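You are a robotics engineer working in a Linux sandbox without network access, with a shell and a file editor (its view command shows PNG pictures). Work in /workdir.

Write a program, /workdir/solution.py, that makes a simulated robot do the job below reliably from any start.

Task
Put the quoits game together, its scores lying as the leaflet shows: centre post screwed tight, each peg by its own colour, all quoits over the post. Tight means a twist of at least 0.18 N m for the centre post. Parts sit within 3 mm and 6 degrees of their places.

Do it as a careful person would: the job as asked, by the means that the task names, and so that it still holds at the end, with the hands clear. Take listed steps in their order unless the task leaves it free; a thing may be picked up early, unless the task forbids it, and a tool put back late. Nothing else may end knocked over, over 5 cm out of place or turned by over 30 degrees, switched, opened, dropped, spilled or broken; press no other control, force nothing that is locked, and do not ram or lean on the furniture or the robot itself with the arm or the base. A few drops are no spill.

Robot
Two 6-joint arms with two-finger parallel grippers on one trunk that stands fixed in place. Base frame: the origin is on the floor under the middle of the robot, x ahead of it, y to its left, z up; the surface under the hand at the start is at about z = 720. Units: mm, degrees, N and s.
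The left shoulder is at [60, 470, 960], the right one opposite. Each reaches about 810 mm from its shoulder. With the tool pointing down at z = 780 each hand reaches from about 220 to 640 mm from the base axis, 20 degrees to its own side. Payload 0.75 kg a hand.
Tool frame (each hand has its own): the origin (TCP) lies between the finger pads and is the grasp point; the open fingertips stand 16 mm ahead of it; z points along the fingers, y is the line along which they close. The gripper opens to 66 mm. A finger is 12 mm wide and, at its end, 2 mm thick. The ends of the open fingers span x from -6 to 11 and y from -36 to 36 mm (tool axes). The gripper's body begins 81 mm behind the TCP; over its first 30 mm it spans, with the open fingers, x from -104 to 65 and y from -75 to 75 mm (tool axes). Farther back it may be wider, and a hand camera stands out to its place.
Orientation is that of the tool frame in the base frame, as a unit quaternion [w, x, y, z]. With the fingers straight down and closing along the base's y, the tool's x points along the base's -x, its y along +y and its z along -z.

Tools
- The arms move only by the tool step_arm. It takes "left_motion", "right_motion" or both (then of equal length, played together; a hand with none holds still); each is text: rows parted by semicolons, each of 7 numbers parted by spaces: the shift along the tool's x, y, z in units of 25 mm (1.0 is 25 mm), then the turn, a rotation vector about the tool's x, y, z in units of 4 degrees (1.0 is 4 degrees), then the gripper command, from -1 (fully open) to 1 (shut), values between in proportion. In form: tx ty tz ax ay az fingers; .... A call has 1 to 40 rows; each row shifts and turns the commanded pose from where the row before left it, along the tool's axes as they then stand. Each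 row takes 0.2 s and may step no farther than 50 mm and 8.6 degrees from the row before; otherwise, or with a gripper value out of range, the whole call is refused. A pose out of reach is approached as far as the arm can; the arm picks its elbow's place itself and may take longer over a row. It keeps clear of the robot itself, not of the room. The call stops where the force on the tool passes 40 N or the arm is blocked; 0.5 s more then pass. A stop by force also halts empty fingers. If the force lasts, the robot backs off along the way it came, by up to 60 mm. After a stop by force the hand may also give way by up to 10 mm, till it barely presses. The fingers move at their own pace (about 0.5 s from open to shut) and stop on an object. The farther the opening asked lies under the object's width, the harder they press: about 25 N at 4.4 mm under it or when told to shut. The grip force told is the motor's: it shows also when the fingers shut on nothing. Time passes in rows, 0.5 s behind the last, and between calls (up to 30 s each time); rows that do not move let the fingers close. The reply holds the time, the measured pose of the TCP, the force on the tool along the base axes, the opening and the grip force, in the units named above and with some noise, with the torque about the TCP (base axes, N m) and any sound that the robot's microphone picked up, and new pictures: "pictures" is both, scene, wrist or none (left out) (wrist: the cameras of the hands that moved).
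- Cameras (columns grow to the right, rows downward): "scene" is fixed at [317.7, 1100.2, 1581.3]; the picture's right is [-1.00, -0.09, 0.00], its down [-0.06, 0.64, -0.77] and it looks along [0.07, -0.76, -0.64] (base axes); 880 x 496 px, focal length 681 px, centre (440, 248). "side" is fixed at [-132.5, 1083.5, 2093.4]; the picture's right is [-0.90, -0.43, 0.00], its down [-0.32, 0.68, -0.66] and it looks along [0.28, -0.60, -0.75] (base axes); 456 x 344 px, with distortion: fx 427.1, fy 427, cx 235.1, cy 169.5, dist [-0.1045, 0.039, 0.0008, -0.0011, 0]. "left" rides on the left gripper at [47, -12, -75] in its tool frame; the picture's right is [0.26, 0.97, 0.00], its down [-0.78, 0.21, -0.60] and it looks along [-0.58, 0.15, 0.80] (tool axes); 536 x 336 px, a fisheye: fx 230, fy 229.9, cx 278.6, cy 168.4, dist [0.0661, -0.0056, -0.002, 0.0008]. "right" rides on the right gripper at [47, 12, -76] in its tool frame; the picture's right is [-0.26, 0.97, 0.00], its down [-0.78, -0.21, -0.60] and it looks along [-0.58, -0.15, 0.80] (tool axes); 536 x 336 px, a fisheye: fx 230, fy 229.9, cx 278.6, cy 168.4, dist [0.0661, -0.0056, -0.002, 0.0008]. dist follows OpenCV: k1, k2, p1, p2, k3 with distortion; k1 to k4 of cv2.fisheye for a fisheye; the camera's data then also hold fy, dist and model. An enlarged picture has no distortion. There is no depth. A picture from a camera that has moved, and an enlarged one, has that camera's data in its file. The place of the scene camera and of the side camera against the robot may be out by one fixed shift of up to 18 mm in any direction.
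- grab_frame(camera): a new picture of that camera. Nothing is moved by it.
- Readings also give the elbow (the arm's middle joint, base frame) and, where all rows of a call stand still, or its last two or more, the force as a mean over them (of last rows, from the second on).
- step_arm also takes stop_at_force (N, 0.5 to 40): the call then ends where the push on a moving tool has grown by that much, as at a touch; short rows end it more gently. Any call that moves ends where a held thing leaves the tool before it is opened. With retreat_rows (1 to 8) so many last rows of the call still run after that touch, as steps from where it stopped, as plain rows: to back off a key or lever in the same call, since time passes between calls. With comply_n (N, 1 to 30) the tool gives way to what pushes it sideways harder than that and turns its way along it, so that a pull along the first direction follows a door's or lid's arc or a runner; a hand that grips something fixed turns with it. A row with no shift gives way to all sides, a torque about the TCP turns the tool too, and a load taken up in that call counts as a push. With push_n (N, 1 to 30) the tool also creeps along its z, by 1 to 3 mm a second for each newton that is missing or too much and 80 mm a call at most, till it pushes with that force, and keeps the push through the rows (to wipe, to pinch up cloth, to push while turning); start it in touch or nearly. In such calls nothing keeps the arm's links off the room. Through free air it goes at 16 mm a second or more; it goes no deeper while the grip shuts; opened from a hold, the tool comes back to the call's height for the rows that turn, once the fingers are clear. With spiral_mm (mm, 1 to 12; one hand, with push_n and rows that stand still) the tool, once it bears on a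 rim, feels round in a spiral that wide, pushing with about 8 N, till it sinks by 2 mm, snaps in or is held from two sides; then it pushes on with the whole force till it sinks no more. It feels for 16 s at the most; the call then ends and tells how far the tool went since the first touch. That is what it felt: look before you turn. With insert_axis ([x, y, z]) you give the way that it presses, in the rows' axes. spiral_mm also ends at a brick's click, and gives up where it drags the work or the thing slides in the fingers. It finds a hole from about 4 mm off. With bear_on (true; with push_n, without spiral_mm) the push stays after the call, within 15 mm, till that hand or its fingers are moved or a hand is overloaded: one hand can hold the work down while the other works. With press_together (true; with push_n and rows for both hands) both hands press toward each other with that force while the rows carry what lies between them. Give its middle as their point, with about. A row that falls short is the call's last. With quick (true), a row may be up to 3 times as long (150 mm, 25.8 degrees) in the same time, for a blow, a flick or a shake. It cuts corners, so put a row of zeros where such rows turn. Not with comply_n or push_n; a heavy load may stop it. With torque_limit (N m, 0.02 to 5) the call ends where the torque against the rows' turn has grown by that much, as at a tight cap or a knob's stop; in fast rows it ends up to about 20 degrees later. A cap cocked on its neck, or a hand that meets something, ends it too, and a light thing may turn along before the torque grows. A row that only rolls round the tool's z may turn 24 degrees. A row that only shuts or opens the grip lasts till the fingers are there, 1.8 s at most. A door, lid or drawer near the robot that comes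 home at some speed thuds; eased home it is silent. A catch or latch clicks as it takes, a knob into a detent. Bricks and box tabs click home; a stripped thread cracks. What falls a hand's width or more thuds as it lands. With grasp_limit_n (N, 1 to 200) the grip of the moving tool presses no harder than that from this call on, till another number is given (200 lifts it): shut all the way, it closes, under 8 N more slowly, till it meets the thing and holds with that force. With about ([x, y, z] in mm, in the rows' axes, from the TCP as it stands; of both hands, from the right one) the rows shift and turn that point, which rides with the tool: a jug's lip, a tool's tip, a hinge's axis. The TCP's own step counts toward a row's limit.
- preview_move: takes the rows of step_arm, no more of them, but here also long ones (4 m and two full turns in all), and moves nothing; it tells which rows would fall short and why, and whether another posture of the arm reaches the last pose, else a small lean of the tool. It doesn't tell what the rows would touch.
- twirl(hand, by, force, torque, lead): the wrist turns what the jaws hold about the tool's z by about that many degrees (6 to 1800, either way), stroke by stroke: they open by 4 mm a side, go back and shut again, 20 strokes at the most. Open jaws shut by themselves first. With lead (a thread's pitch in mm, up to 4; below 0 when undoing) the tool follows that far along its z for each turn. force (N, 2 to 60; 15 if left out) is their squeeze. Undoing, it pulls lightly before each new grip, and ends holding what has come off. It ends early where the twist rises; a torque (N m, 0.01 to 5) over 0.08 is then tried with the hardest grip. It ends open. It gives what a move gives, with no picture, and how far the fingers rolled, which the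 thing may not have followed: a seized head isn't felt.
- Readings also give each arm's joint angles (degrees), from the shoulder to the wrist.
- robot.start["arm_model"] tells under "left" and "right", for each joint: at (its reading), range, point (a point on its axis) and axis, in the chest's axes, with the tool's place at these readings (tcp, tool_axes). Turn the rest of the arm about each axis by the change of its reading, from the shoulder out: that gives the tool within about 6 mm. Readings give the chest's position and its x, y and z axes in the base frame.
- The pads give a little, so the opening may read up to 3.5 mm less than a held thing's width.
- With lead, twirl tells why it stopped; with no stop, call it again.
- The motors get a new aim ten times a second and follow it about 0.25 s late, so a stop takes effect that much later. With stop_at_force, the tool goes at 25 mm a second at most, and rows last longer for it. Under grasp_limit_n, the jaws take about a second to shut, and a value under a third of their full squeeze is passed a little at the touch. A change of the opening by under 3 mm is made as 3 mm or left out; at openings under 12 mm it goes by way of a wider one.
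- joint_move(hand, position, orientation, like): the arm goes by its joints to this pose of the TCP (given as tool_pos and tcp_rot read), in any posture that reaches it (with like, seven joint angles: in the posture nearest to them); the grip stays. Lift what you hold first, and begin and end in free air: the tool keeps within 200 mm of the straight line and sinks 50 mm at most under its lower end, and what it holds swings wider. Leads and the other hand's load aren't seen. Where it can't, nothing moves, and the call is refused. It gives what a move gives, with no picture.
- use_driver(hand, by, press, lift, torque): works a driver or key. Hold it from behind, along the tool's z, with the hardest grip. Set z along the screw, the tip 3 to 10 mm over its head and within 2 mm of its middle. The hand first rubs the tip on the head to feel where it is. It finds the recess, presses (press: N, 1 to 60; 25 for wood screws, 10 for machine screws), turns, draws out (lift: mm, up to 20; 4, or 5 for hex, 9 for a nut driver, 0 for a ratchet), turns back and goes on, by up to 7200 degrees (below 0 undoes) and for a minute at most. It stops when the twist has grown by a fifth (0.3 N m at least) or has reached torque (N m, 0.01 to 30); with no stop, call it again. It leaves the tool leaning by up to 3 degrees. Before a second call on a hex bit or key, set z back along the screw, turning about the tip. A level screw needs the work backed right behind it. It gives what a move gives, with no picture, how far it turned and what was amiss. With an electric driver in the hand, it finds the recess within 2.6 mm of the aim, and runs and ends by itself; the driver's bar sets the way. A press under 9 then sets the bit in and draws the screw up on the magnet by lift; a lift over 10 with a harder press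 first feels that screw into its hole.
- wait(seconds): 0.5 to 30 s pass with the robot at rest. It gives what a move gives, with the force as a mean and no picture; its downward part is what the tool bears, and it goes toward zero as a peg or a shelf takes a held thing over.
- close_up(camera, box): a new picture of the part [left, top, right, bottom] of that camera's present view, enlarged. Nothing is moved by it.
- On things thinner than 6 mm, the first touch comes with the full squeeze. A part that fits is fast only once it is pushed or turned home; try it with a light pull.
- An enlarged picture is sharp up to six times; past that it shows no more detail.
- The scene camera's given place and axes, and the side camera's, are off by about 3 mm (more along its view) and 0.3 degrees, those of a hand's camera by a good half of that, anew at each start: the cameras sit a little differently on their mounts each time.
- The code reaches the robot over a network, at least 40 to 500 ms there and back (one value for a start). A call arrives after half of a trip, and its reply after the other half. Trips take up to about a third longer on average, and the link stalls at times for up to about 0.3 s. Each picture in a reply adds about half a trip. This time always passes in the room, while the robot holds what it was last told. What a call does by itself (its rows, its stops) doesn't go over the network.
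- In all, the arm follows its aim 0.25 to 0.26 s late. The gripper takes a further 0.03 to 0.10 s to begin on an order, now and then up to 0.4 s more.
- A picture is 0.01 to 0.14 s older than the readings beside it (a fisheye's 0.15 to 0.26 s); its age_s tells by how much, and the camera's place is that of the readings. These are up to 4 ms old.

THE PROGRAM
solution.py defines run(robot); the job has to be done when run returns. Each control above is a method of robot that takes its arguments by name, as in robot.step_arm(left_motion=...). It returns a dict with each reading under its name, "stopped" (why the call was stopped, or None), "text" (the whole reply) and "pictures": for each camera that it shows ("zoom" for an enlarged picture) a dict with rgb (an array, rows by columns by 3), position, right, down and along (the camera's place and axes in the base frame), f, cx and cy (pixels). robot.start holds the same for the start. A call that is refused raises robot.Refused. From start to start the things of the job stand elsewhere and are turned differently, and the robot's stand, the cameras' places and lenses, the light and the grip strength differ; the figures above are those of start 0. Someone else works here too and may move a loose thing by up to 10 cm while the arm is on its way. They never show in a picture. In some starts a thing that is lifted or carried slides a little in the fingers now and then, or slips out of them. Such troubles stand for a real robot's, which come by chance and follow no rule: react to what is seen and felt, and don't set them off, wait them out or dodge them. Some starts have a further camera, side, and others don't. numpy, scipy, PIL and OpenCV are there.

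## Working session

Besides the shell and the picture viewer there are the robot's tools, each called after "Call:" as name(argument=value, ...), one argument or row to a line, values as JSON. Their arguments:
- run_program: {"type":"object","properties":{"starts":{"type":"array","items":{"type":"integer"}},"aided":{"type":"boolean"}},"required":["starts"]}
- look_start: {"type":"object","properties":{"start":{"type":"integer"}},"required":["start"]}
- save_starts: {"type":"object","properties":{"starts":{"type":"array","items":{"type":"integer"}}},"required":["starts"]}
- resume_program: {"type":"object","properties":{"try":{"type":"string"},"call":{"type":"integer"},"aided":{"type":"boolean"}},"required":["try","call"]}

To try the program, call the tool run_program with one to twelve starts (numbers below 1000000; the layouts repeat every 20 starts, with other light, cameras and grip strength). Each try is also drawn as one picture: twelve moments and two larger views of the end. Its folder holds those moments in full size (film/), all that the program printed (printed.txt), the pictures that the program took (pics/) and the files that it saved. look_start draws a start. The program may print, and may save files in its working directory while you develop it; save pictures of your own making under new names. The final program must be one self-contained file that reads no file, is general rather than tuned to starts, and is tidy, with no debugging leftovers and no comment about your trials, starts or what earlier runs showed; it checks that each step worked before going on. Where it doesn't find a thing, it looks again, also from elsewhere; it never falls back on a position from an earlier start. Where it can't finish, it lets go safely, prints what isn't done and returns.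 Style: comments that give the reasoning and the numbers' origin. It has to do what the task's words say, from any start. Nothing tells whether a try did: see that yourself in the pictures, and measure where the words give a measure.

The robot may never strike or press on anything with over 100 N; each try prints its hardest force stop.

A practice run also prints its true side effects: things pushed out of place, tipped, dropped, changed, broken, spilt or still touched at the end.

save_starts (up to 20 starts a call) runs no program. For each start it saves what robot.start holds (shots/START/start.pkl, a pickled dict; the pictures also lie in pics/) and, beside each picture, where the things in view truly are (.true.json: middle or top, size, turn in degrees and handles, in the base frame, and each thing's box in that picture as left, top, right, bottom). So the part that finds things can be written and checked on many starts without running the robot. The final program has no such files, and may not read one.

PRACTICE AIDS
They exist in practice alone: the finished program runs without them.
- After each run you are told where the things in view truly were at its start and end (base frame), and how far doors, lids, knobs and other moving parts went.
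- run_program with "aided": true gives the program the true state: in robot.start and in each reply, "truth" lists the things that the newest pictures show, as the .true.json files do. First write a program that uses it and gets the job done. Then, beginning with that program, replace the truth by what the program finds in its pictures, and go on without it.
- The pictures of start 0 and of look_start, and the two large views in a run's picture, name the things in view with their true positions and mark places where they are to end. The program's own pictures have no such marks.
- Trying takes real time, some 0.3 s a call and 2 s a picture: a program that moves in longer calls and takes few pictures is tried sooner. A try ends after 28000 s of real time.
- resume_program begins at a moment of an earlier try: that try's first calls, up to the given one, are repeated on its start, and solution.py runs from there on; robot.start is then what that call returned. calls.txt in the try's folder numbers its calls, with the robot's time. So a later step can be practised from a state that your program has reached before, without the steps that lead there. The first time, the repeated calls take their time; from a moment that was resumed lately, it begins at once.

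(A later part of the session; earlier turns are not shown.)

```bash
cd /workdir && cat parts/p1_geometry.py parts/p2_shapes.py
```

```text
import collections
import contextlib
import functools
import itertools

import cv2
import numpy as np
from scipy.spatial import ConvexHull
from scipy.spatial.transform import Rotation

# ---------------------------------------------------------------------------------------------
# Poses and arm kinematics. Poses are 4 x 4 matrices, lengths are mm and angles degrees.
# ---------------------------------------------------------------------------------------------

UP = np.array([0.0, 0.0, 1.0])


def rot(vector):
    return cv2.Rodrigues(np.radians(np.asarray(vector, float)))[0]


def rotvec(R):
    """Rotation vector of R. The short formula loses its axis near a half turn."""
    v = np.array([R[2, 1] - R[1, 2], R[0, 2] - R[2, 0], R[1, 0] - R[0, 1]]) / 2
    sine, cosine = np.linalg.norm(v), (np.trace(R) - 1) / 2
    if cosine < -0.9:
        return Rotation.from_matrix(R).as_rotvec(degrees=True)
    return np.degrees(v * (np.arctan2(sine, cosine) / sine if sine > 1e-9 else 1.0))


def rx(angle):
    return rot((angle, 0, 0))


def ry(angle):
    return rot((0, angle, 0))


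def rz(angle):
    return rot((0, 0, angle))


def pose(R=np.eye(3), p=(0, 0, 0)):
    T = np.eye(4)
    T[:3, :3], T[:3, 3] = R, p
    return T


def shift(x=0.0, y=0.0, z=0.0):
    return pose(p=(x, y, z))


def inv(T):
    return pose(T[:3, :3].T, -T[:3, :3].T @ T[:3, 3])


def apply(T, points):
    return np.asarray(points) @ T[:3, :3].T + T[:3, 3]


def twist(six):
    return pose(rot(six[3:]), six[:3])


def untwist(T):
    return np.concatenate([T[:3, 3], rotvec(T[:3, :3])])


def adjoint(T):
    """Carries a twist from the frame T into the frame in which T is given."""
    R = T[:3, :3]
    return np.block([[R, np.radians(np.cross(T[:3, 3], R.T).T)], [0 * R, R]])


def unit(v):
    return v / (np.linalg.norm(v, axis=-1, keepdims=True) + 1e-12)


def distance(A, B):
    return np.linalg.norm(A[:3, 3] - B[:3, 3])


def heading(v):
    return np.degrees(np.arctan2(v[1], v[0]))


def wrap(angle):
    return (angle + 180) % 360 - 180


def angle_between(a, b):
    return np.degrees(np.arccos(np.clip(unit(a) @ unit(b), -1, 1)))


def turn_onto(a, b):
    """The least rotation that takes direction a to direction b."""
    return rot(unit(np.cross(a, b)) * angle_between(a, b))


def looking_down(yaw, lean=0.0, cant=0.0):
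    """Tool axes with the fingers down and the hand camera looking toward yaw. The fingers lean
    toward yaw by lean, and sideways (about the tool's x) by cant."""
    return rz(yaw) @ ry(-lean) @ np.diag([-1.0, 1.0, -1.0]) @ rx(cant)


class Kinematics:
    """Closed form for one arm: waist, shoulder, elbow and a spherical wrist, elbow up."""

    TOOL_IN_LINK = np.array([[0, 0, 1], [0, 1, 0], [-1, 0, 0.0]])

    def __init__(self, model, chest):
        points, at = np.array(model["point"]), model["at"]
        upper = points[3] - points[1]
        self.shoulder = points[1] + chest
        self.side = np.sign(model["axis"][0][2])  # the left arm's waist and rolls count backward
        self.upper = np.linalg.norm(upper)
        self.fore = np.linalg.norm(points[5] - points[3])
        self.hand = np.linalg.norm(model["tcp"] - points[5])
        forward = rz(self.side * at[0])[:, 0]
        self.crank = np.degrees(np.arctan2(upper @ forward, upper[2])) - at[1]
        self.low, self.high = np.delete(model["range"], 2, axis=0).T  # the third joint is a dummy
        self.stretch = self.upper + self.fore

    def forward(self, q):
        waist = rz(self.side * q[0])
        fore = waist @ ry(q[1] + q[2] - 90)
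        hand = fore @ rx(self.side * q[3]) @ ry(q[4]) @ rx(self.side * q[5])
        p = (self.shoulder + waist @ ry(q[1] + self.crank)[:, 2] * self.upper
             + fore[:, 0] * self.fore + hand[:, 0] * self.hand)
        return pose(hand @ self.TOOL_IN_LINK, p)

    def wrist(self, T):
        """The wrist's centre, from the shoulder."""
        return T[:3, 3] - self.hand * T[:3, 2] - self.shoulder

    def inverse(self, T, spare=0.1):
        """Joint angles for T. A wrist beyond the arm's stretch less spare is drawn in to that."""
        w = self.wrist(T)
        d = min(np.linalg.norm(w), self.stretch - spare)
        a, b = self.upper, self.fore
        azimuth = heading(w)
        rise = np.degrees(np.arctan2(np.hypot(w[0], w[1]), w[2])
                          - np.arccos(np.clip((a * a + d * d - b * b) / (2 * a * d), -1, 1)))
        bend = np.degrees(np.arccos(np.clip((d * d - a * a - b * b) / (2 * a * b), -1, 1)))
        M = (rz(azimuth) @ ry(rise + bend - 90)).T @ T[:3, :3] @ self.TOOL_IN_LINK.T
        roll, pitch, spin = np.degrees([np.arctan2(M[1, 0], -M[2, 0]),
                                        np.arccos(np.clip(M[0, 0], -1, 1)),
                                        np.arctan2(M[0, 1], M[0, 2])])
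        return np.array([self.side * azimuth, rise - self.crank, bend + self.crank,
                         self.side * roll, pitch, self.side * spin])


# ---------------------------------------------------------------------------------------------
# Shapes of the kit and of the gripper, measured in enlarged pictures.
# ---------------------------------------------------------------------------------------------

BAR_HALF, BAR_WIDTH, BAR_HEIGHT = 140.0, 44.0, 24.0
NOTCH_HALF = 22.6        # the half-lap joint leaves 0.6 mm a side
STUD_TOP = 38.0          # over the table; the stud is an M8 bolt
HOLE_AT, HOLE_RADIUS = 118.0, 7.5
LABEL_FROM, LABEL_TO = 66.0, 106.0
POST_RADIUS, POST_LENGTH = 13.0, 103.0
PEG_RADIUS, PEG_LENGTH, TENON_RADIUS, TENON_LENGTH = 10.0, 86.0, 7.1, 17.0
RING_RADIUS, ROPE_RADIUS = 34.0, 7.0
RACK_HALF, RACK_FLOOR = 105.0, 9.0  # the rack's holes end that far over the table
LEAFLET_HALF, LEAFLET_DEPTH, LEAFLET_HEIGHT = 210.0, 193.0, 265.0
FINGERTIP = 16.0         # ahead of the TCP
PAD = np.array([2.5, 0.0, 8.0])  # middle of the part of the fingers that bears, in the tool frame
PAD_GIVE = np.array([-5.5, 3.0])  # the opening reads up to 3.5 mm under a held thing's width
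FULL_OPENING = 66.0
COLOURS = ("red", "blue", "green", "yellow")

# What lies on the inner side of an edge: a colour, or a step in brightness.
KINDS = ("table", "paper", "wood", "post") + COLOURS + ("lighter", "darker")
NO_EDGE = -1


class Shape:
    """Edge samples to match with pictures, and convex solids for hiding and for clearance.

    A sample lies between two faces. It is an outline where just one of them faces the camera,
    and a crease or a printed mark where both do; each case has its own kind or none."""

    def __init__(self):
        self.rows, self.solids, self.cloud = [], [], np.zeros((0, 3))
        self.marks = []      # (colour, point) for patches by which the thing is first found
        self.round = False   # the same at any turn about its z
        self.span = BAR_WIDTH + PAD_GIVE  # the openings that are read while the fingers hold it
        self.roughness = 0.3  # mm by which its real outline may stray from the model's

    def add(self, points, along, normal1, normal2, inward, outline=None, crease=None, twin=(0, 0, 0)):
        """twin leads to a parallel edge that blurs into this one when the two are seen close."""
        kinds = [KINDS.index(k) if k else NO_EDGE for k in (outline, crease)]
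        columns = (points, along, normal1, normal2, inward, twin, kinds)
        self.rows.append(np.hstack([np.broadcast_to(c, (len(points), np.shape(c)[-1])) for c in columns]))

    def line(self, a, b, *faces, step=4.0, **kinds):
        a, b = np.array(a, float), np.array(b, float)
        length = np.linalg.norm(b - a)
        s = np.linspace(1.5, length - 1.5, max(2, int(length / step)))  # corners are rounded by blur
        self.add(a + s[:, None] * unit(b - a), unit(b - a), *faces, **kinds)

    def hole(self, x, radius):
        a = np.linspace(0, 2 * np.pi, int(2.6 * radius), endpoint=False)
        out = np.column_stack([np.cos(a), np.sin(a), 0 * a])
        self.add(out * radius + (x, 0, BAR_HEIGHT), np.cross(UP, out), UP, UP, -out, crease="darker")

    def revolve(self, profile, kind, sides=48):
        """A surface of revolution about z; profile is (r, z) points with the solid on their left."""
        profile, half, self.round = np.array(profile, float), np.pi / sides, True
        self.marks.append((kind, UP * (profile[:, 1].min() + profile[:, 1].max()) / 2))

        def ring(r, z, turn=0.0):
            a = np.arange(sides) * 2 * half + turn
            return np.column_stack([r * np.cos(a), r * np.sin(a), np.full(sides, z)])

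        steps = np.diff(profile, axis=0)
        normals = unit(steps[:, ::-1] * (1, -1))
        for i, (step, normal) in enumerate(zip(steps, normals)):
            count = max(1, round(np.linalg.norm(step) / 3))
            for s in (np.arange(count) + 0.5) / count:
                self.add(ring(*profile[i] + s * step), unit(ring(*step)), ring(*normal, -half),
                         ring(*normal, half), -ring(*normal), outline=kind)
            if i:
                self.add(ring(*profile[i], half), np.cross(UP, ring(1, 0, half)), ring(*normals[i - 1], half),
                         ring(*normal, half), -unit(ring(*normals[i - 1] + normal, half)), outline=kind)

    def solid(self, corners, spacing=12.0):
        """Adds the convex hull of the corners, and points on its faces at about that spacing."""
        corners = np.array(corners, float)
        hull = ConvexHull(corners)
        self.solids.append(np.unique(hull.equations.round(6), axis=0))
        points = []
        for a, b, c in corners[hull.simplices]:
            n = int(max(np.linalg.norm(d) for d in (a - b, b - c, c - a)) * 2 / spacing) + 1
            i, j = np.array([(i, j) for i in range(n + 1) for j in range(n + 1 - i)]).T / n
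            points.append(a + i[:, None] * (b - a) + j[:, None] * (c - a))
        points = np.vstack(points)
        points = points[np.unique(np.floor(points / spacing), axis=0, return_index=True)[1]]
        self.cloud = np.vstack([self.cloud, corners, points])

    def box(self, xs, ys, zs, **options):
        self.solid(list(itertools.product(xs, ys, zs)), **options)

    def drum(self, radius, z0, z1):
        a = np.arange(12) * np.pi / 6
        r = radius * 1.02  # a twelve-sided prism that straddles the circle
        self.solid([(r * np.cos(t), r * np.sin(t), z) for t in a for z in (z0, z1)])

    def done(self):
        self.samples = np.vstack(self.rows) if self.rows else np.zeros((0, 20))
        self.middle = (self.cloud.min(0) + self.cloud.max(0)) / 2
        self.size = np.linalg.norm(self.cloud - self.middle, axis=1).max()
        return self

    def edges(self, eye):
        """The edges seen from eye: points, tangents, inward directions, twins and kinds."""
        s = self.samples
        view = eye - s[:, :3]
        front1, front2 = (s[:, 6:9] * view).sum(1) > 0, (s[:, 9:12] * view).sum(1) > 0
        steep = (s[:, 6:9] * unit(view)).sum(1) > 0.3  # seen flatter, marks run into each other
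        kinds = np.select([front1 != front2, front2 & steep], [s[:, 18], s[:, 19]], NO_EDGE).astype(int)
        keep = kinds != NO_EDGE
        s, view = s[keep], view[keep]
        across = unit(np.cross(s[:, 3:6], view))
        across *= np.where((across * s[:, 12:15]).sum(1) < 0, -1, 1)[:, None]
        return s[:, :3], s[:, 3:6], across, s[:, 15:18] * front2[keep, None], kinds[keep]


def plank(shape, half, top_spans, foot_spans):
    """Outline of a wooden plank lying on z = 0, its long edges only within the given spans."""
    y, z = BAR_WIDTH / 2, BAR_HEIGHT
    for sign in (-1, 1):
        side, end = np.array([0.0, sign, 0]), np.array([sign, 0.0, 0])
        tops = [((a, sign * y), (b, sign * y), side) for a, b in top_spans]
        feet = [((a, sign * y), (b, sign * y), side) for a, b in foot_spans]
        tip = [((sign * half, -y), (sign * half, y), end)]
        for a, b, face in tops + tip:
            shape.line((*a, z), (*b, z), UP, face, -face, outline="wood", crease="lighter", twin=-z * UP)
        for a, b, face in feet + tip:
            shape.line((*a, 0), (*b, 0), -UP, face, UP, outline="wood", twin=z * UP)


def bar_shape(lower, colours):
    """A cross bar along x, with colours[0] on its -x arm. The lower one is notched from above."""
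    shape, y, z = Shape(), BAR_WIDTH / 2, BAR_HEIGHT
    inner = [(-LABEL_FROM, -NOTCH_HALF), (NOTCH_HALF, LABEL_FROM)] if lower else [(-LABEL_FROM, LABEL_FROM)]
    arms = [(-BAR_HALF, -NOTCH_HALF), (NOTCH_HALF, BAR_HALF)]
    # Beside a label only 2 mm of wood show, too little for a clean edge.
    plank(shape, BAR_HALF, inner + [(-BAR_HALF, -LABEL_TO), (LABEL_TO, BAR_HALF)], arms)
    for sign, colour, arm in zip((-1, 1), colours, arms):
        out = np.array([sign, 0.0, 0])
        shape.hole(sign * HOLE_AT, HOLE_RADIUS)
        for x, inward in ((LABEL_FROM, out), (LABEL_TO, -out)):
            shape.line((sign * x, 2 - y, z), (sign * x, y - 2, z), UP, UP, inward, crease=colour, step=2.5)
        shape.box(arm, (-y, y), (0, z))
        shape.marks.append((colour, out * (LABEL_FROM + LABEL_TO) / 2 + z * UP))
    if lower:
        shape.box((-NOTCH_HALF, NOTCH_HALF), (-y, y), (0, z / 2))
        shape.drum(4, z / 2, STUD_TOP)
    else:
        shape.box((-NOTCH_HALF, NOTCH_HALF), (-y, y), (z / 2, z))
        shape.hole(0, 4.8)
    return shape.done()


def rack_shape():
    shape, span = Shape(), [(-RACK_HALF, RACK_HALF)]
    plank(shape, RACK_HALF, span, span)
    shape.box(span[0], (-BAR_WIDTH / 2, BAR_WIDTH / 2), (0, BAR_HEIGHT))
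    return shape.done()


def post_shape():
    """z runs from the flat end, which has the nut, to the dome."""
    shape = Shape()
    shape.revolve([(0, 0), (POST_RADIUS, 0), (POST_RADIUS, 89.3), (10.6, 98.3), (5, POST_LENGTH), (0, POST_LENGTH)], "post")
    shape.drum(POST_RADIUS, 0, POST_LENGTH)
    shape.span = 2 * POST_RADIUS + PAD_GIVE
    return shape.done()


def peg_shape(colour):
    """z runs from the tenon's end to the dome."""
    shape = Shape()
    shape.revolve([(0, TENON_LENGTH), (PEG_RADIUS, TENON_LENGTH), (PEG_RADIUS, 74.5), (8.3, 81.2), (3.7, 85.2),
                   (0, PEG_LENGTH)], colour)
    shape.drum(PEG_RADIUS, TENON_LENGTH, PEG_LENGTH)
    shape.drum(TENON_RADIUS, 0, TENON_LENGTH)
    shape.span = 2 * PEG_RADIUS + PAD_GIVE
    return shape.done()


def ring_shape():
    """A quoit about z, centred. The twisted strands show a mean outline 0.6 mm within their crests."""
    shape, a, r = Shape(), np.radians(np.arange(0, 391, 30)), ROPE_RADIUS - 0.6
    shape.revolve(list(zip(RING_RADIUS + r * np.cos(a), r * np.sin(a))), "wood")
    shape.drum(RING_RADIUS + ROPE_RADIUS, -ROPE_RADIUS, ROPE_RADIUS)
    shape.marks.append(("table", 0 * UP))
    shape.roughness = 1.0
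    shape.span = 33, 52  # it is held from within: the 54 mm hole less the ends of both fingers
    return shape.done()


def leaflet_shape():
    """The origin is the middle of the sheet's lower edge; the sheet leans back along +x."""
    shape, top = Shape(), np.array([LEAFLET_DEPTH, 0, LEAFLET_HEIGHT])
    face, side = unit(np.cross(top, (0, 1, 0))), np.array([0.0, LEAFLET_HALF, 0])
    shape.line(-side, side, face, face, top, crease="paper", step=8)
    for end in (-side, side):
        shape.line(end, end + 0.5 * top, face, face, -end, crease="paper", step=8)
    shape.solid([end + p for end in (-side, side) for p in (0 * top, top, top * (1, 0, 0))], spacing=60)
    return shape.done()


# A finger is a wedge. At its tip and then per mm back from it: its -x side, its +x side, and its
# inner and outer faces (counted outward from half the opening).
FINGER_AT_TIP = np.array([-1.8, 7.8, 0.0, 2.8])
FINGER_SLOPES = np.array([-0.35, 0.21, 0.10, 0.41])


@functools.lru_cache(maxsize=None)
def gripper_shape(opening):
    """The gripper in its tool frame. Only the finger ends have edges: they locate the camera."""
    shape = Shape()
    for sign in (-1, 1):
        def corners(back):
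            x0, x1, inner, outer = FINGER_AT_TIP + back * FINGER_SLOPES
            return np.array([(x, sign * (opening / 2 + y), FINGERTIP - back) for x in (x0, x1) for y in (inner, outer)])

        tip, mid, out = corners(0), corners(30), np.array([0.0, sign, 0])
        facing = np.array([1.0, 0, -1])  # toward the camera
        shape.line(tip[3], corners(22)[3], facing, facing, (-1, -sign, 0), crease="darker", step=1.5)
        shape.line(tip[0], tip[2], facing, facing, out - UP, crease="darker", step=1.2)
        shape.line(tip[0], mid[0], facing, facing, out + (1, 0, 0), crease="darker", step=1.5)
        shape.solid(np.vstack([tip, corners(62)]), spacing=8)
        root = [(6, -46), (30, -46), (46, -66), (46, -81), (6, -81)]
        shape.solid([(x, sign * (opening / 2 + y), z) for x in (-24, 25) for y, z in root])
    shape.box((-38, 34), (-76, 76), (-115, -81), spacing=14)     # rails
    shape.box((30, 65), (-24, 24), (-90, -63), spacing=14)       # hand camera, on either side
    shape.box((-115, -38), (-24, 24), (-147, -88), spacing=20)   # bracket opposite the camera
    shape.box((-36, 36), (-36, 36), (-235, -115), spacing=24)    # wrist
    return shape.done()
```

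```bash
cd /workdir && cat parts/p3_vision.py parts/p6_plan.py
```

```text
# ---------------------------------------------------------------------------------------------
# Reading a hand camera's picture.
# ---------------------------------------------------------------------------------------------

def ramp(value, zero, one):
    return np.clip((value - zero) / (one - zero), 0, 1)


def sample(image, pixels):
    """Bilinear look-up at any array of pixels; zero outside the picture."""
    flat = pixels.reshape(-1, 2).astype(np.float32)
    rows = len(flat) // 4096 + 1  # cv2.remap takes at most 32767 a side
    grid = np.resize(flat, (rows, min(len(flat) + 1, 4096), 2))
    values = cv2.remap(image, grid, None, cv2.INTER_LINEAR, borderMode=cv2.BORDER_CONSTANT)
    return values.reshape(-1, *image.shape[2:])[:len(flat)].reshape(pixels.shape[:-1] + image.shape[2:])


def blocked(eye, points, planes, margin):
    """Which sight lines from eye to the points pass through a convex solid grown by margin."""
    start = planes[:, :3] @ eye + planes[:, 3] - margin
    rate = (points - eye) @ planes[:, :3].T
    crossing = -start / np.where(abs(rate) < 1e-9, 1e-9, rate)
    enter = np.where(rate < 0, crossing, 0).max(1)
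    leave = np.where(rate >= 0, crossing, 1).min(1)
    return np.maximum(enter, 0) < np.minimum(leave, 1)


def camera_pose(data):
    u, _, v = np.linalg.svd(np.column_stack([data["right"], data["down"], data["along"]]))
    return pose(u @ v, data["position"])


# A shape's pose in the camera's frame, the picture's normal equations (H, g) for a twist of that
# pose, the number of edge samples in view, and the share of them that fit.
Fit = collections.namedtuple("Fit", "pose H g in_view quality")


class Picture:
    """One picture, with a map for each colour of the kit and a map of where it shows the room."""

    TABLE_TINT = np.array([-0.14, 0.08])  # log(R/G), log(B/G) of the table under neutral light

    def __init__(self, data):
        self.focal = np.array([data["f"], data.get("fy", data["f"])])
        self.centre = np.array([data["cx"], data["cy"]]) - 0.5
        self.fisheye = data["dist"] if data.get("model") == "fisheye" else None
        self.image = cv2.GaussianBlur(data["rgb"].astype(np.float32), (0, 0), 0.8)
        self.clear = np.ones(self.image.shape[:2], np.float32)

    def project(self, points):
        z = points[..., 2]
        if self.fisheye is None:
            gain = 1 / np.maximum(z, 1e-3)
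        else:
            r = np.hypot(points[..., 0], points[..., 1]) + 1e-9
            angle = np.arctan2(r, z)
            a2, k = np.minimum(angle ** 2, 2.0), self.fisheye
            gain = angle * (1 + a2 * (k[0] + a2 * (k[1] + a2 * (k[2] + a2 * k[3])))) / r
        return points[..., :2] * gain[..., None] * self.focal + self.centre

    def rays(self, pixels):
        flat = (pixels - self.centre) / self.focal
        if self.fisheye is None:
            return unit(np.concatenate([flat, np.ones_like(flat[..., :1])], -1))
        angles = np.linspace(0, 1.4, 200)
        radii = (self.project(np.column_stack([np.sin(angles), 0 * angles, np.cos(angles)]))[:, 0]
                 - self.centre[0]) / self.focal[0]
        angle = np.interp(np.linalg.norm(flat, axis=-1, keepdims=True), radii, angles)
        return np.concatenate([unit(flat) * np.sin(angle), np.cos(angle)], -1)

    def mask(self, tool, fingers):
        """Marks the fingers (tool: their frame in the camera's) and the lens's black rim."""
        height, width = self.clear.shape
        grid = np.stack(np.meshgrid(np.arange(1.5, width, 4), np.arange(1.5, height, 4)), -1)
        rays = self.rays(grid).reshape(-1, 3)
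        hidden = rays[:, 2] < np.cos(np.radians(62))
        for planes in fingers:
            hidden |= blocked(inv(tool)[:3, 3], apply(inv(tool), rays * 200), planes, 0.8)
        small = (~hidden).reshape(grid.shape[:2]).astype(np.float32)
        self.clear = cv2.erode(cv2.resize(small, (width, height)), np.ones((3, 3)), borderValue=0)

    def classify(self, tint):
        """Makes the colour maps and returns the table's tint, from which they all are counted:
        that takes out the camera's colour cast. The limits lie midway between the kit's colours."""
        logs = np.log(cv2.GaussianBlur(self.image, (0, 0), 0.7) + 6)
        chroma = logs[..., [0, 2]] - logs[..., [1]]
        light = self.image.max(2)
        some = chroma[::4, ::4][(self.clear[::4, ::4] > 0.9) & (light[::4, ::4] > 60)]
        for _ in range(5):
            near = some[np.linalg.norm(some - tint, axis=1) < 0.11]
            if len(near) > 300:
                tint = np.clip(np.median(near, axis=0), self.TABLE_TINT - 0.14, self.TABLE_TINT + 0.14)
        a, b = np.moveaxis(chroma - tint, 2, 0)
        glare, white = ramp(light, 215, 250), ramp(self.image.min(2), 215, 238)
        warm = ramp(a - b + 0.24 * glare, 0.44, 0.60) * (1 - white)  # colours pale as they clip
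        maps = {
            "table": ramp(np.hypot(a, b), 0.19, 0.11) * ramp(light, 35, 55) * (1 - white),
            "paper": np.maximum(ramp(a - b, 0.12, 0.22) * ramp(a - b, 0.62, 0.5) * ramp(light, 85, 115), white),
            "wood": warm * ramp(a + 0.1 * glare, 0.05, 0.15) * ramp(a, 0.75, 0.6) * ramp(b, -0.95, -0.75),
            "post": warm * ramp(a, 0.40, 0.50) * ramp(a, 1.0, 0.85) * ramp(b, -0.9, -0.75),
            "red": ramp(a, 0.60, 0.76),
            "blue": ramp(b - a, 0.22, 0.36),
            "green": ramp(a, -0.1, -0.22) * ramp(b, -0.2, -0.35),
            "yellow": ramp(b + 0.6 * a, -0.42, -0.54) * ramp(a, -0.1, 0.05),
        }
        self.maps = [maps[kind].astype(np.float32) for kind in KINDS[:-2]]
        self.grey = self.image.mean(2) + 4
        return tint

    def contrast(self, kind, inside, outside):
        """How well pairs of pixels show an edge of that kind between them, from 0 to 1."""
        if kind < len(self.maps):
            return sample(self.maps[kind], inside) * (1 - sample(self.maps[kind], outside))
        ratio = (sample(self.grey, inside) + 1) / (sample(self.grey, outside) + 1)
        return ramp(ratio, 1.04, 1.16) if KINDS[kind] == "lighter" else ramp(ratio, 0.85, 0.65)

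    def agreement(self, shape, M, moves, gap):
        """How well the shape at M (in the camera's frame), shifted by each of the moves, lies on
        its colours, tested gap mm to both sides of its edges. Each colour counts alike, so that
        the labels tell the bars' ends apart. Hidden edges count as a quarter."""
        points, _, across, _, kinds = shape.edges(inv(M)[:3, 3])
        total, groups = np.zeros(len(moves)), [k for k in set(kinds) if k < len(self.maps)]
        for kind in groups:
            chosen = np.flatnonzero(kinds == kind)
            chosen = chosen[::len(chosen) // 40 + 1]
            inside, outside = (self.project(apply(M, points[chosen] + d * across[chosen]) + moves[:, None])
                               for d in (gap, -gap))
            known = sample(self.clear, inside) * sample(self.clear, outside)
            total += (known * self.contrast(kind, inside, outside) + (1 - known) * 0.25).mean(1)
        return total / max(len(groups), 1)

    def trace(self, shape, M, reach, visible):
        """Seeks each edge of the shape at M up to reach pixels to its sides. Returns the kinds of
        the samples in view and, for those found: point, pixel, normal in the picture and kind."""
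        points, along, across, twins, kinds = shape.edges(inv(M)[:3, 3])
        pixels = self.project(apply(M, points))
        tangent = unit(self.project(apply(M, points + 0.3 * along)) - pixels)
        normal = tangent[:, ::-1] * (1, -1)
        normal *= np.sign(((self.project(apply(M, points + 0.3 * across)) - pixels) * normal).sum(1))[:, None]
        apart = abs(((self.project(apply(M, points + twins)) - pixels) * normal).sum(1))
        keep = np.flatnonzero(((apart == 0) | (apart > 3.5)) & visible(points, pixels))
        keep = keep[np.unique(pixels[keep] // 2, axis=0, return_index=True)[1]]  # closer ones tell nothing new
        if not len(keep):
            return kinds[keep], points[keep], pixels[keep], normal[keep], kinds[keep]
        points, pixels, tangent, normal, kinds = (v[keep] for v in (points, pixels, tangent, normal, kinds))
        steps = np.arange(-reach - 1, reach + 1.01, 0.5)
        across_edge = pixels[:, None] + steps[:, None] * normal[:, None]
        profile = sum(sample(self.image, across_edge + d * tangent[:, None]) for d in (-1, 0, 1)) / 3
        slope = np.linalg.norm(profile[:, 2:] - profile[:, :-2], axis=2)
        before, here, after = slope[:, :-2], slope[:, 1:-1], slope[:, 2:]
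        merit = here * (here >= before) * (here > after) * (here > 5) * np.exp(-0.5 * (steps[2:-2] / (reach + 1)) ** 2)
        for kind in set(kinds):  # 2.5 px from an edge even a soft lens shows the true colour
            rows = kinds == kind
            at, side = across_edge[rows, 2:-2], 2.5 * normal[rows, None]
            # Gloss can wash out a paint's colour, so there any edge will do for want of a better.
            least = 0.2 if KINDS[kind] in COLOURS + ("post",) else 0.0
            merit[rows] *= np.maximum(ramp(self.contrast(kind, at + side, at - side), 0.2, 0.6), least)
        best = np.arange(len(merit)), merit.argmax(1)
        bend = np.minimum(before[best] - 2 * here[best] + after[best], -1e-6)
        offset = steps[2:-2][best[1]] + 0.25 * (before[best] - after[best]) / bend
        found = merit[best] > 0
        return kinds, points[found], (pixels + offset[:, None] * normal)[found], normal[found], kinds[found]

    def fit(self, shape, M, spread, visible, reaches):
        """Refines the pose M, known with the covariance spread, on the picture's edges.

        Each kind of edge may be displaced as a whole (blur and glare do that). A sample is taken
        to be good to 0.5 px, several times its noise, as neighbours share their errors."""
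        guess, bias, n = M, np.zeros(len(KINDS)), len(KINDS)
        prior = np.zeros((6 + n, 6 + n))
        prior[:6, :6], prior[6:, 6:] = np.linalg.inv(spread), np.eye(n) / 0.35 ** 2
        nudges = [twist(0.01 * e) for e in np.eye(6)]
        for reach in reaches:
            in_view, points, pixels, normal, kinds = self.trace(shape, M, reach, visible)
            if len(points) < 12:
                return Fit(M, None, None, len(in_view), 0.0)
            rough = shape.roughness * self.focal[0] / np.linalg.norm(apply(M, points), axis=1)
            for limit in reach / np.array([2.0, 3.0, 4.0]):
                base, *moved = [((self.project(apply(T, points)) - pixels) * normal).sum(1)
                                for T in [M] + [M @ nudge for nudge in nudges]]
                J = np.column_stack([(m - base) / 0.01 for m in moved] + [np.eye(n)[kinds]])
                miss = base + bias[kinds]
                weight = 1 / (1 + miss ** 2 / (limit ** 2 + rough ** 2)) ** 2 / (0.5 ** 2 + rough ** 2)
                H, g = J.T @ (J * weight[:, None]), J.T @ (weight * miss)
                step = -np.linalg.solve(H + prior, g + prior @ np.concatenate([untwist(inv(guess) @ M), bias]))
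                M, bias = M @ twist(step[:6]), bias + step[6:]
        g = g + H @ step
        mix = H[:6, 6:] @ np.linalg.inv(H[6:, 6:] + prior[6:, 6:])
        # Labels and holes get an equal say: a bar shifted along itself still fits its long edges.
        # Creases show only in some light and get none.
        due, met = np.bincount(in_view, minlength=n), np.bincount(kinds[abs(miss) < 0.9 + rough], minlength=n)
        say = np.minimum(due, 24) * (np.arange(n) != KINDS.index("lighter"))
        return Fit(M, H[:6, :6] - mix @ H[6:, :6], g[:6] - mix @ (g[6:] + prior[6:, 6:] @ bias),
                   len(in_view), say @ (met / np.maximum(due, 1)) / max(say.sum(), 1))

    def blobs(self, kind, least=12):
        """Rays to the middles of the patches of one colour, the largest first."""
        patches = ((self.maps[KINDS.index(kind)] * self.clear) > 0.5).astype(np.uint8)
        patches = cv2.morphologyEx(patches, cv2.MORPH_OPEN, np.ones((3, 3)))
        _, _, stats, middles = cv2.connectedComponentsWithStats(patches)
        order = [i for i in np.argsort(-stats[:, cv2.CC_STAT_AREA]) if i and stats[i, cv2.CC_STAT_AREA] >= least]
        return self.rays(middles[order])
# ---------------------------------------------------------------------------------------------
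# Choosing an arm, a grip and a place.
# ---------------------------------------------------------------------------------------------

# tool: the tool's pose in the thing's frame. opening: of the fingers before and after the hold.
Grip = collections.namedtuple("Grip", "cost tool opening")
Move = collections.namedtuple("Move", "arm grip place")


def low_grip(point, R, floor, opening):
    """A tool pose with the axes R, its pads over the point and its lowest corner at the height floor."""
    across = opening / 2 + FINGER_AT_TIP[3]
    tips = [(x, y, FINGERTIP) for x in FINGER_AT_TIP[:2] for y in (-across, across)]
    return pose(R, (*(point - R @ PAD)[:2], floor - (tips @ R.T)[:, 2].min()))


def turned(T, step=15):
    """The place T at all turns about its z."""
    return [T @ pose(rz(angle)) for angle in range(0, 360, step)]


def lean_cost(lean):
    return (lean / 15) ** 2


class Planner:
    def __init__(self, world, arms):
        self.world, self.arms = world, arms
        self.edges = None  # the lines that bound the table top
        self.site = None   # the lower bar's pose in the finished game

    def grips(self, thing, T, purpose):
        """Ways to hold the thing when it is at T, the most sure-footed first."""
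        world, T, options = self.world, thing.levelled(T), []
        floor = apply(T, thing.shape.cloud)[:, 2].min()
        # By the robot's platform, the gripper's rails may have room only if it is canted sideways.
        if thing in (world.lower, world.upper):
            # 44 mm from the middle the fingers just clear the other bar; for a mere carry the
            # upper bar is best held at its balance point.
            spots = (-44, 44, -60, 60) if purpose == "fit" else (-36, 36, -60, 60, *[0] * (thing is world.upper))
            ways = list(itertools.product(spots, (0, 12, -12, 24, -24, 36), [0]))
            ways += itertools.product((-36, 36), (0, 20, -20, 36), (8, -8, 15, -15, 21, -21) * (purpose == "carry"))
            for (spot, lean, cant), flip in itertools.product(ways, (0, 180)):
                R, opening = looking_down(heading(T[:, 0]) + flip, lean, cant), 54 if cant else 62
                tool = low_grip(apply(T, (spot, 0, 0)), R, floor + (1 if cant else 5), BAR_WIDTH)
                # With the joint on their far side from the camera, the fingers hide most of the other bar.
                hidden = purpose == "fit" and (inv(tool) @ T)[0, 3] < 0
                blind = hidden * (3 if lean < 0 and abs(spot) + lean < 40 else 12)
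                options.append((lean_cost(lean) + (spot / 30) ** 2 + abs(cant) + blind, tool, opening))
        elif thing in world.quoits:
            for yaw, lean in itertools.product(range(0, 360, 15), (0, 12, -12, 22, -22, 30)):
                options.append((lean_cost(lean), low_grip(T[:3, 3], looking_down(yaw, lean), floor + 0.5, 33), 33))
        elif purpose == "press":
            # The fingertips, a little apart, centre on the dome; when they lean, their lower edge bears.
            for yaw, lean in itertools.product(range(0, 360, 15), (0, 10, -10, 20, -20, 30)):
                R, tip = looking_down(yaw, lean), (3 + np.clip(lean / 4, -3.5, 3.5), 0, FINGERTIP)
                options.append((2 * lean_cost(lean), pose(R, apply(T, PEG_LENGTH * UP) - R @ tip), 5))
        else:
            radius, length = (POST_RADIUS, POST_LENGTH) if thing is world.post else (PEG_RADIUS, PEG_LENGTH)
            if T[2, 2] > 0.7:
                leans = (0,) if purpose == "screw" else (0, 10, -10, 20, -20, 30)
                for yaw, lean in itertools.product(range(0, 360, 15), leans):
                    R = looking_down(yaw, lean)
                    tool = pose(R, apply(T, (72 if thing is world.post else 42) * UP) - R @ (PAD * (purpose != "screw", 1, 1)))
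                    options.append((lean_cost(lean), tool, 2 * radius + 18))
            else:
                # To stand a pin up, the hand leans toward its foot and ends leaning the other way.
                ways = ([(180, 40, 0), (180, 30, 0), (0, -28, 0), (180, 20, 0), (0, -20, 0)] if purpose == "stand"
                        else itertools.product((0, 180), (0, 15, -15, 30), (0, 14, -14, 26, -26, 36, -36)))
                spot = length - radius - 16 if purpose == "stand" else length / 2
                for flip, lean, cant in ways:
                    R, opening = looking_down(heading(T[:, 2]) + flip, lean, cant), 2 * radius + (11 if cant else 22)
                    tool = low_grip(apply(T, spot * UP), R, floor + (1 if cant else 2.5), 2 * radius)
                    options.append((lean_cost(45 * (purpose == "stand") - abs(lean)) + abs(cant) / 3, tool, opening))
        return sorted((Grip(cost, inv(T) @ tool, opening) for cost, tool, opening in options), key=lambda g: g.cost)

    def strain(self, arm, T, opening, thing, hover, near=()):
        """A cost for handling the thing at the tool pose T and hover mm above it; None where it
        can't be done. The fingers, but not the gripper's body, may come close to what is in near."""
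        if not (arm.reaches(T, opening) and arm.reaches(shift(z=hover) @ T, opening, 4.0)):
            return None
        points = apply(T, arm.cloud(opening))
        body = points[arm.cloud(opening)[:, 2] < -40]
        room = min(self.world.clearance(np.vstack([points, points + hover * UP]), [thing, *near]),
                   body[:, 2].min() - self.world.table.pose[2, 3])
        if room < 4 or (near and self.world.clearance(body, [thing]) < 4):
            return None
        k = arm.kinematics
        q = k.inverse(T)
        # A stretched arm is stiff along itself and sags; a wound-up wrist has no roll to spare.
        return (3 * ramp(room, 20, 4) + 3 * ramp(np.linalg.norm(k.wrist(T)), k.stretch - 50, k.stretch - 8)
                + (q[5] / 150) ** 2 + 2 * ramp(q[4], 40, 15))

    def direct(self, thing, places, purpose, near=(), T=None):
        """The cost of the best single move of the thing to one of the places, and that move. It
        starts from T, or else from where the thing is, which may be in a hand."""
        holder = next((arm for arm in self.arms if arm.held is thing and T is None), None)
        T = thing.pose if T is None else T
        if holder:
            grip = Grip(0, inv(thing.local), holder.grip.opening)
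            options = [(grip, holder)] * bool(purpose != "screw" or grip.tool[2, 2] < -0.99)
        else:
            options = itertools.product(self.grips(thing, T, purpose), self.arms)
        props = self.world.touching(thing, T) if thing.fallen else ()
        best = np.inf, None
        for grip, arm in options:
            if grip.cost + 0.8 >= best[0]:  # no later grip can be much better
                break
            spots = [place for place in places if arm.in_range(place @ grip.tool)]
            pick = None if not spots else 0 if holder else self.strain(arm, T @ grip.tool, grip.opening, thing, 35, props)
            for place in spots if pick is not None and grip.cost + pick < best[0] else ():
                tool = place @ grip.tool
                put = self.strain(arm, tool, grip.opening, thing, 45, near)
                if put is None:
                    continue
                if thing in self.world.pegs and purpose != "press":
                    # A peg is drawn into its hole along the closing line and has to centre itself
                    # across it; the arm is stiff toward its shoulder and gives way sideways.
                    put += 2 * (tool[:3, 1] @ unit(np.cross(UP, tool[:3, 3] - arm.kinematics.shoulder))) ** 2
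                if grip.cost + pick + put + arm.parked / 2 < best[0]:
                    best = grip.cost + pick + put + arm.parked / 2, Move(arm, grip, place)
        return best

    def relayed(self, thing, places, purpose, near=()):
        """The next move toward one of the places: straight there, or else to a spot on the table
        from where another grip or the other arm gets it there."""
        best, found = self.direct(thing, places, purpose, near), 0
        # A cost of 9 is as bad as handling it twice. A peg won't stand on its tenon.
        if best[0] > 9 and not (thing in self.world.pegs and thing.upright()):
            between = (thing.pose[:3, 3] + places[0][:3, 3]) / 2
            for variants in itertools.islice(self.spots(thing, thing.resting(), between), 80):
                for T in variants[:1] if thing.upright() else variants:
                    first, move = self.direct(thing, variants if thing.upright() else [T], "carry")
                    total = first + 5 + (self.direct(thing, places, purpose, near, T)[0] if move else np.inf)
                    found += total < np.inf
                    if total < best[0]:
                        best = total, move
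                if found > 8:
                    break
        return best[1]

    def map_table(self, views):
        """The table top is the hull of the largest patch that the pictures show in its colour."""
        grid = np.stack(np.broadcast_arrays(np.arange(Arm.PLATFORM_X, 950, 10)[:, None], np.arange(-800, 800, 10),
                                            self.world.table.pose[2, 3]), -1)
        votes = 0
        for picture, eye in views:
            pixels = picture.project(apply(inv(eye), grid))
            votes += sample(picture.clear, pixels) * (sample(picture.maps[KINDS.index("table")], pixels) - 0.6)
        patches = cv2.morphologyEx((votes > 0).astype(np.uint8), cv2.MORPH_OPEN, np.ones((3, 3)))
        _, labels, stats, _ = cv2.connectedComponentsWithStats(cv2.morphologyEx(patches, cv2.MORPH_CLOSE, np.ones((1, 11))))
        self.edges = ConvexHull(grid[labels == 1 + stats[1:, cv2.CC_STAT_AREA].argmax(), :2]).equations

    def on_table(self, points):
        return (points[:, :2] @ self.edges[:, :2].T + self.edges[:, 2]).max() < -15

    def cross_lines(self, T):
        """Points along the middle lines of both bars, for a lower bar at T."""
        along = np.linspace(-BAR_HALF + 10, BAR_HALF - 10, 14)[:, None]
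        return apply(T, np.vstack([along * (1, 0, 0), along * (0, 1, 0)]) + 12 * UP)

    def gap_to_cross(self, T, points):
        return np.linalg.norm(self.cross_lines(T)[:, None, :2] - points[:, :2], axis=2).min() - BAR_WIDTH / 2

    def in_the_way(self, T, moving):
        """The loose things that a cross at T would come too near."""
        world = self.world
        loose = [world.post, *world.quoits] + [world.upper] * moving
        return [t for t in loose if t.parent is world.table and self.gap_to_cross(T, apply(t.pose, t.shape.cloud)) < 14]

    def spots(self, thing, stance, near):
        """Yields free places on the table, first those near a point and in easy reach; each is a
        list of turned variants."""
        world = self.world
        site = world.lower.pose if world.upper.parent is world.lower else self.site
        grid = np.array(list(itertools.product(range(270, 640, 30), range(-540, 640, 30), [0])))
        out = np.min([np.linalg.norm((grid - arm.kinematics.shoulder)[:, :2], axis=1) for arm in self.arms], axis=0)
        rank = np.linalg.norm((grid - near)[:, :2], axis=1) + 2 * np.maximum(out - 540, 0) + 2 * np.maximum(310 - grid[:, 0], 0)
        upright = thing.shape.round and stance[2, 2] > 0.7
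        for point in grid[np.argsort(rank)]:
            variants = []
            for T in [turn @ stance for turn in turned(np.eye(4), 30)]:
                T = world.table.pose @ shift(*(point - apply(T, thing.shape.middle) * (1, 1, 0))) @ T
                points = apply(T, thing.shape.cloud[::3])
                if (upright and variants) or (
                        self.on_table(points) and world.clearance(points, [thing]) > 24
                        and (site is None or thing is world.lower or self.gap_to_cross(site, points) > 24)):
                    variants.append(T)
                elif upright:
                    break
            if variants:
                yield variants

    def choose_site(self):
        """Chooses the lower bar's place, and returns whether it has to be moved there. The arm by
        the rack must reach all four holes, and the other arm should get to the post with the quoits."""
        world, lower, upper = self.world, self.world.lower, self.world.upper
        near, far = sorted((arm.kinematics for arm in self.arms),
                           key=lambda k: np.linalg.norm(k.shoulder - world.rack.pose[:3, 3]))
        loose = [t for t in world.kit if t not in world.pegs]
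        grid = itertools.product(range(330, 560, 20), range(-20, 340, 20), range(0, 90, 15))
        rated = []
        for T in [lower.pose] + [world.table.pose @ pose(rz(yaw), (x, y, 0)) for x, y, yaw in grid]:
            moving = bool(distance(T, lower.pose) > 0)
            holes = apply(T, [(HOLE_AT, 0, 0), (-HOLE_AT, 0, 0), (0, HOLE_AT, 0), (0, -HOLE_AT, 0)])
            # Distances beyond the arms' stretch; leaning the hand by 15 degrees makes up for 50 mm.
            farthest = np.linalg.norm((holes - near.shoulder)[:, :2], axis=1).max() - near.stretch
            middle, across = (np.linalg.norm((T[:3, 3] - k.shoulder)[:2]) - k.stretch for k in (near, far))
            if farthest > 45 or middle > -45 or holes[:, 0].min() < 245 or not self.on_table(holes):
                continue
            room = world.clearance(self.cross_lines(T), loose) - BAR_WIDTH / 2
            if room > 15:
                rated.append((3 * moving + 6 * ramp(farthest, -65, 45) ** 2 + 4 * ramp(across, 0, 80)
                              + 3 * ramp(holes[:, 0].min(), 280, 245) + 4 * ramp(room, 38, 15)
                              + 1.5 * len(self.in_the_way(T, moving)), moving, T))
        best = np.inf, False
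        for cost, moving, place in sorted(rated, key=lambda entry: entry[0])[:12]:
            for T in turned(place, 90) if moving else [place]:
                handling = [self.direct(upper, [T @ pose(rz(90))], "fit", loose, upper.pose)[0],
                            self.direct(lower, [T], "carry", loose)[0] if moving else 0]
                total = cost + np.minimum(handling, 12).sum() / 4  # 12: by way of the table
                if total < best[0]:
                    best, self.site = (total, moving), T
        if not rated:
            raise Setback("there is no room for the cross")
        return best[1]
```

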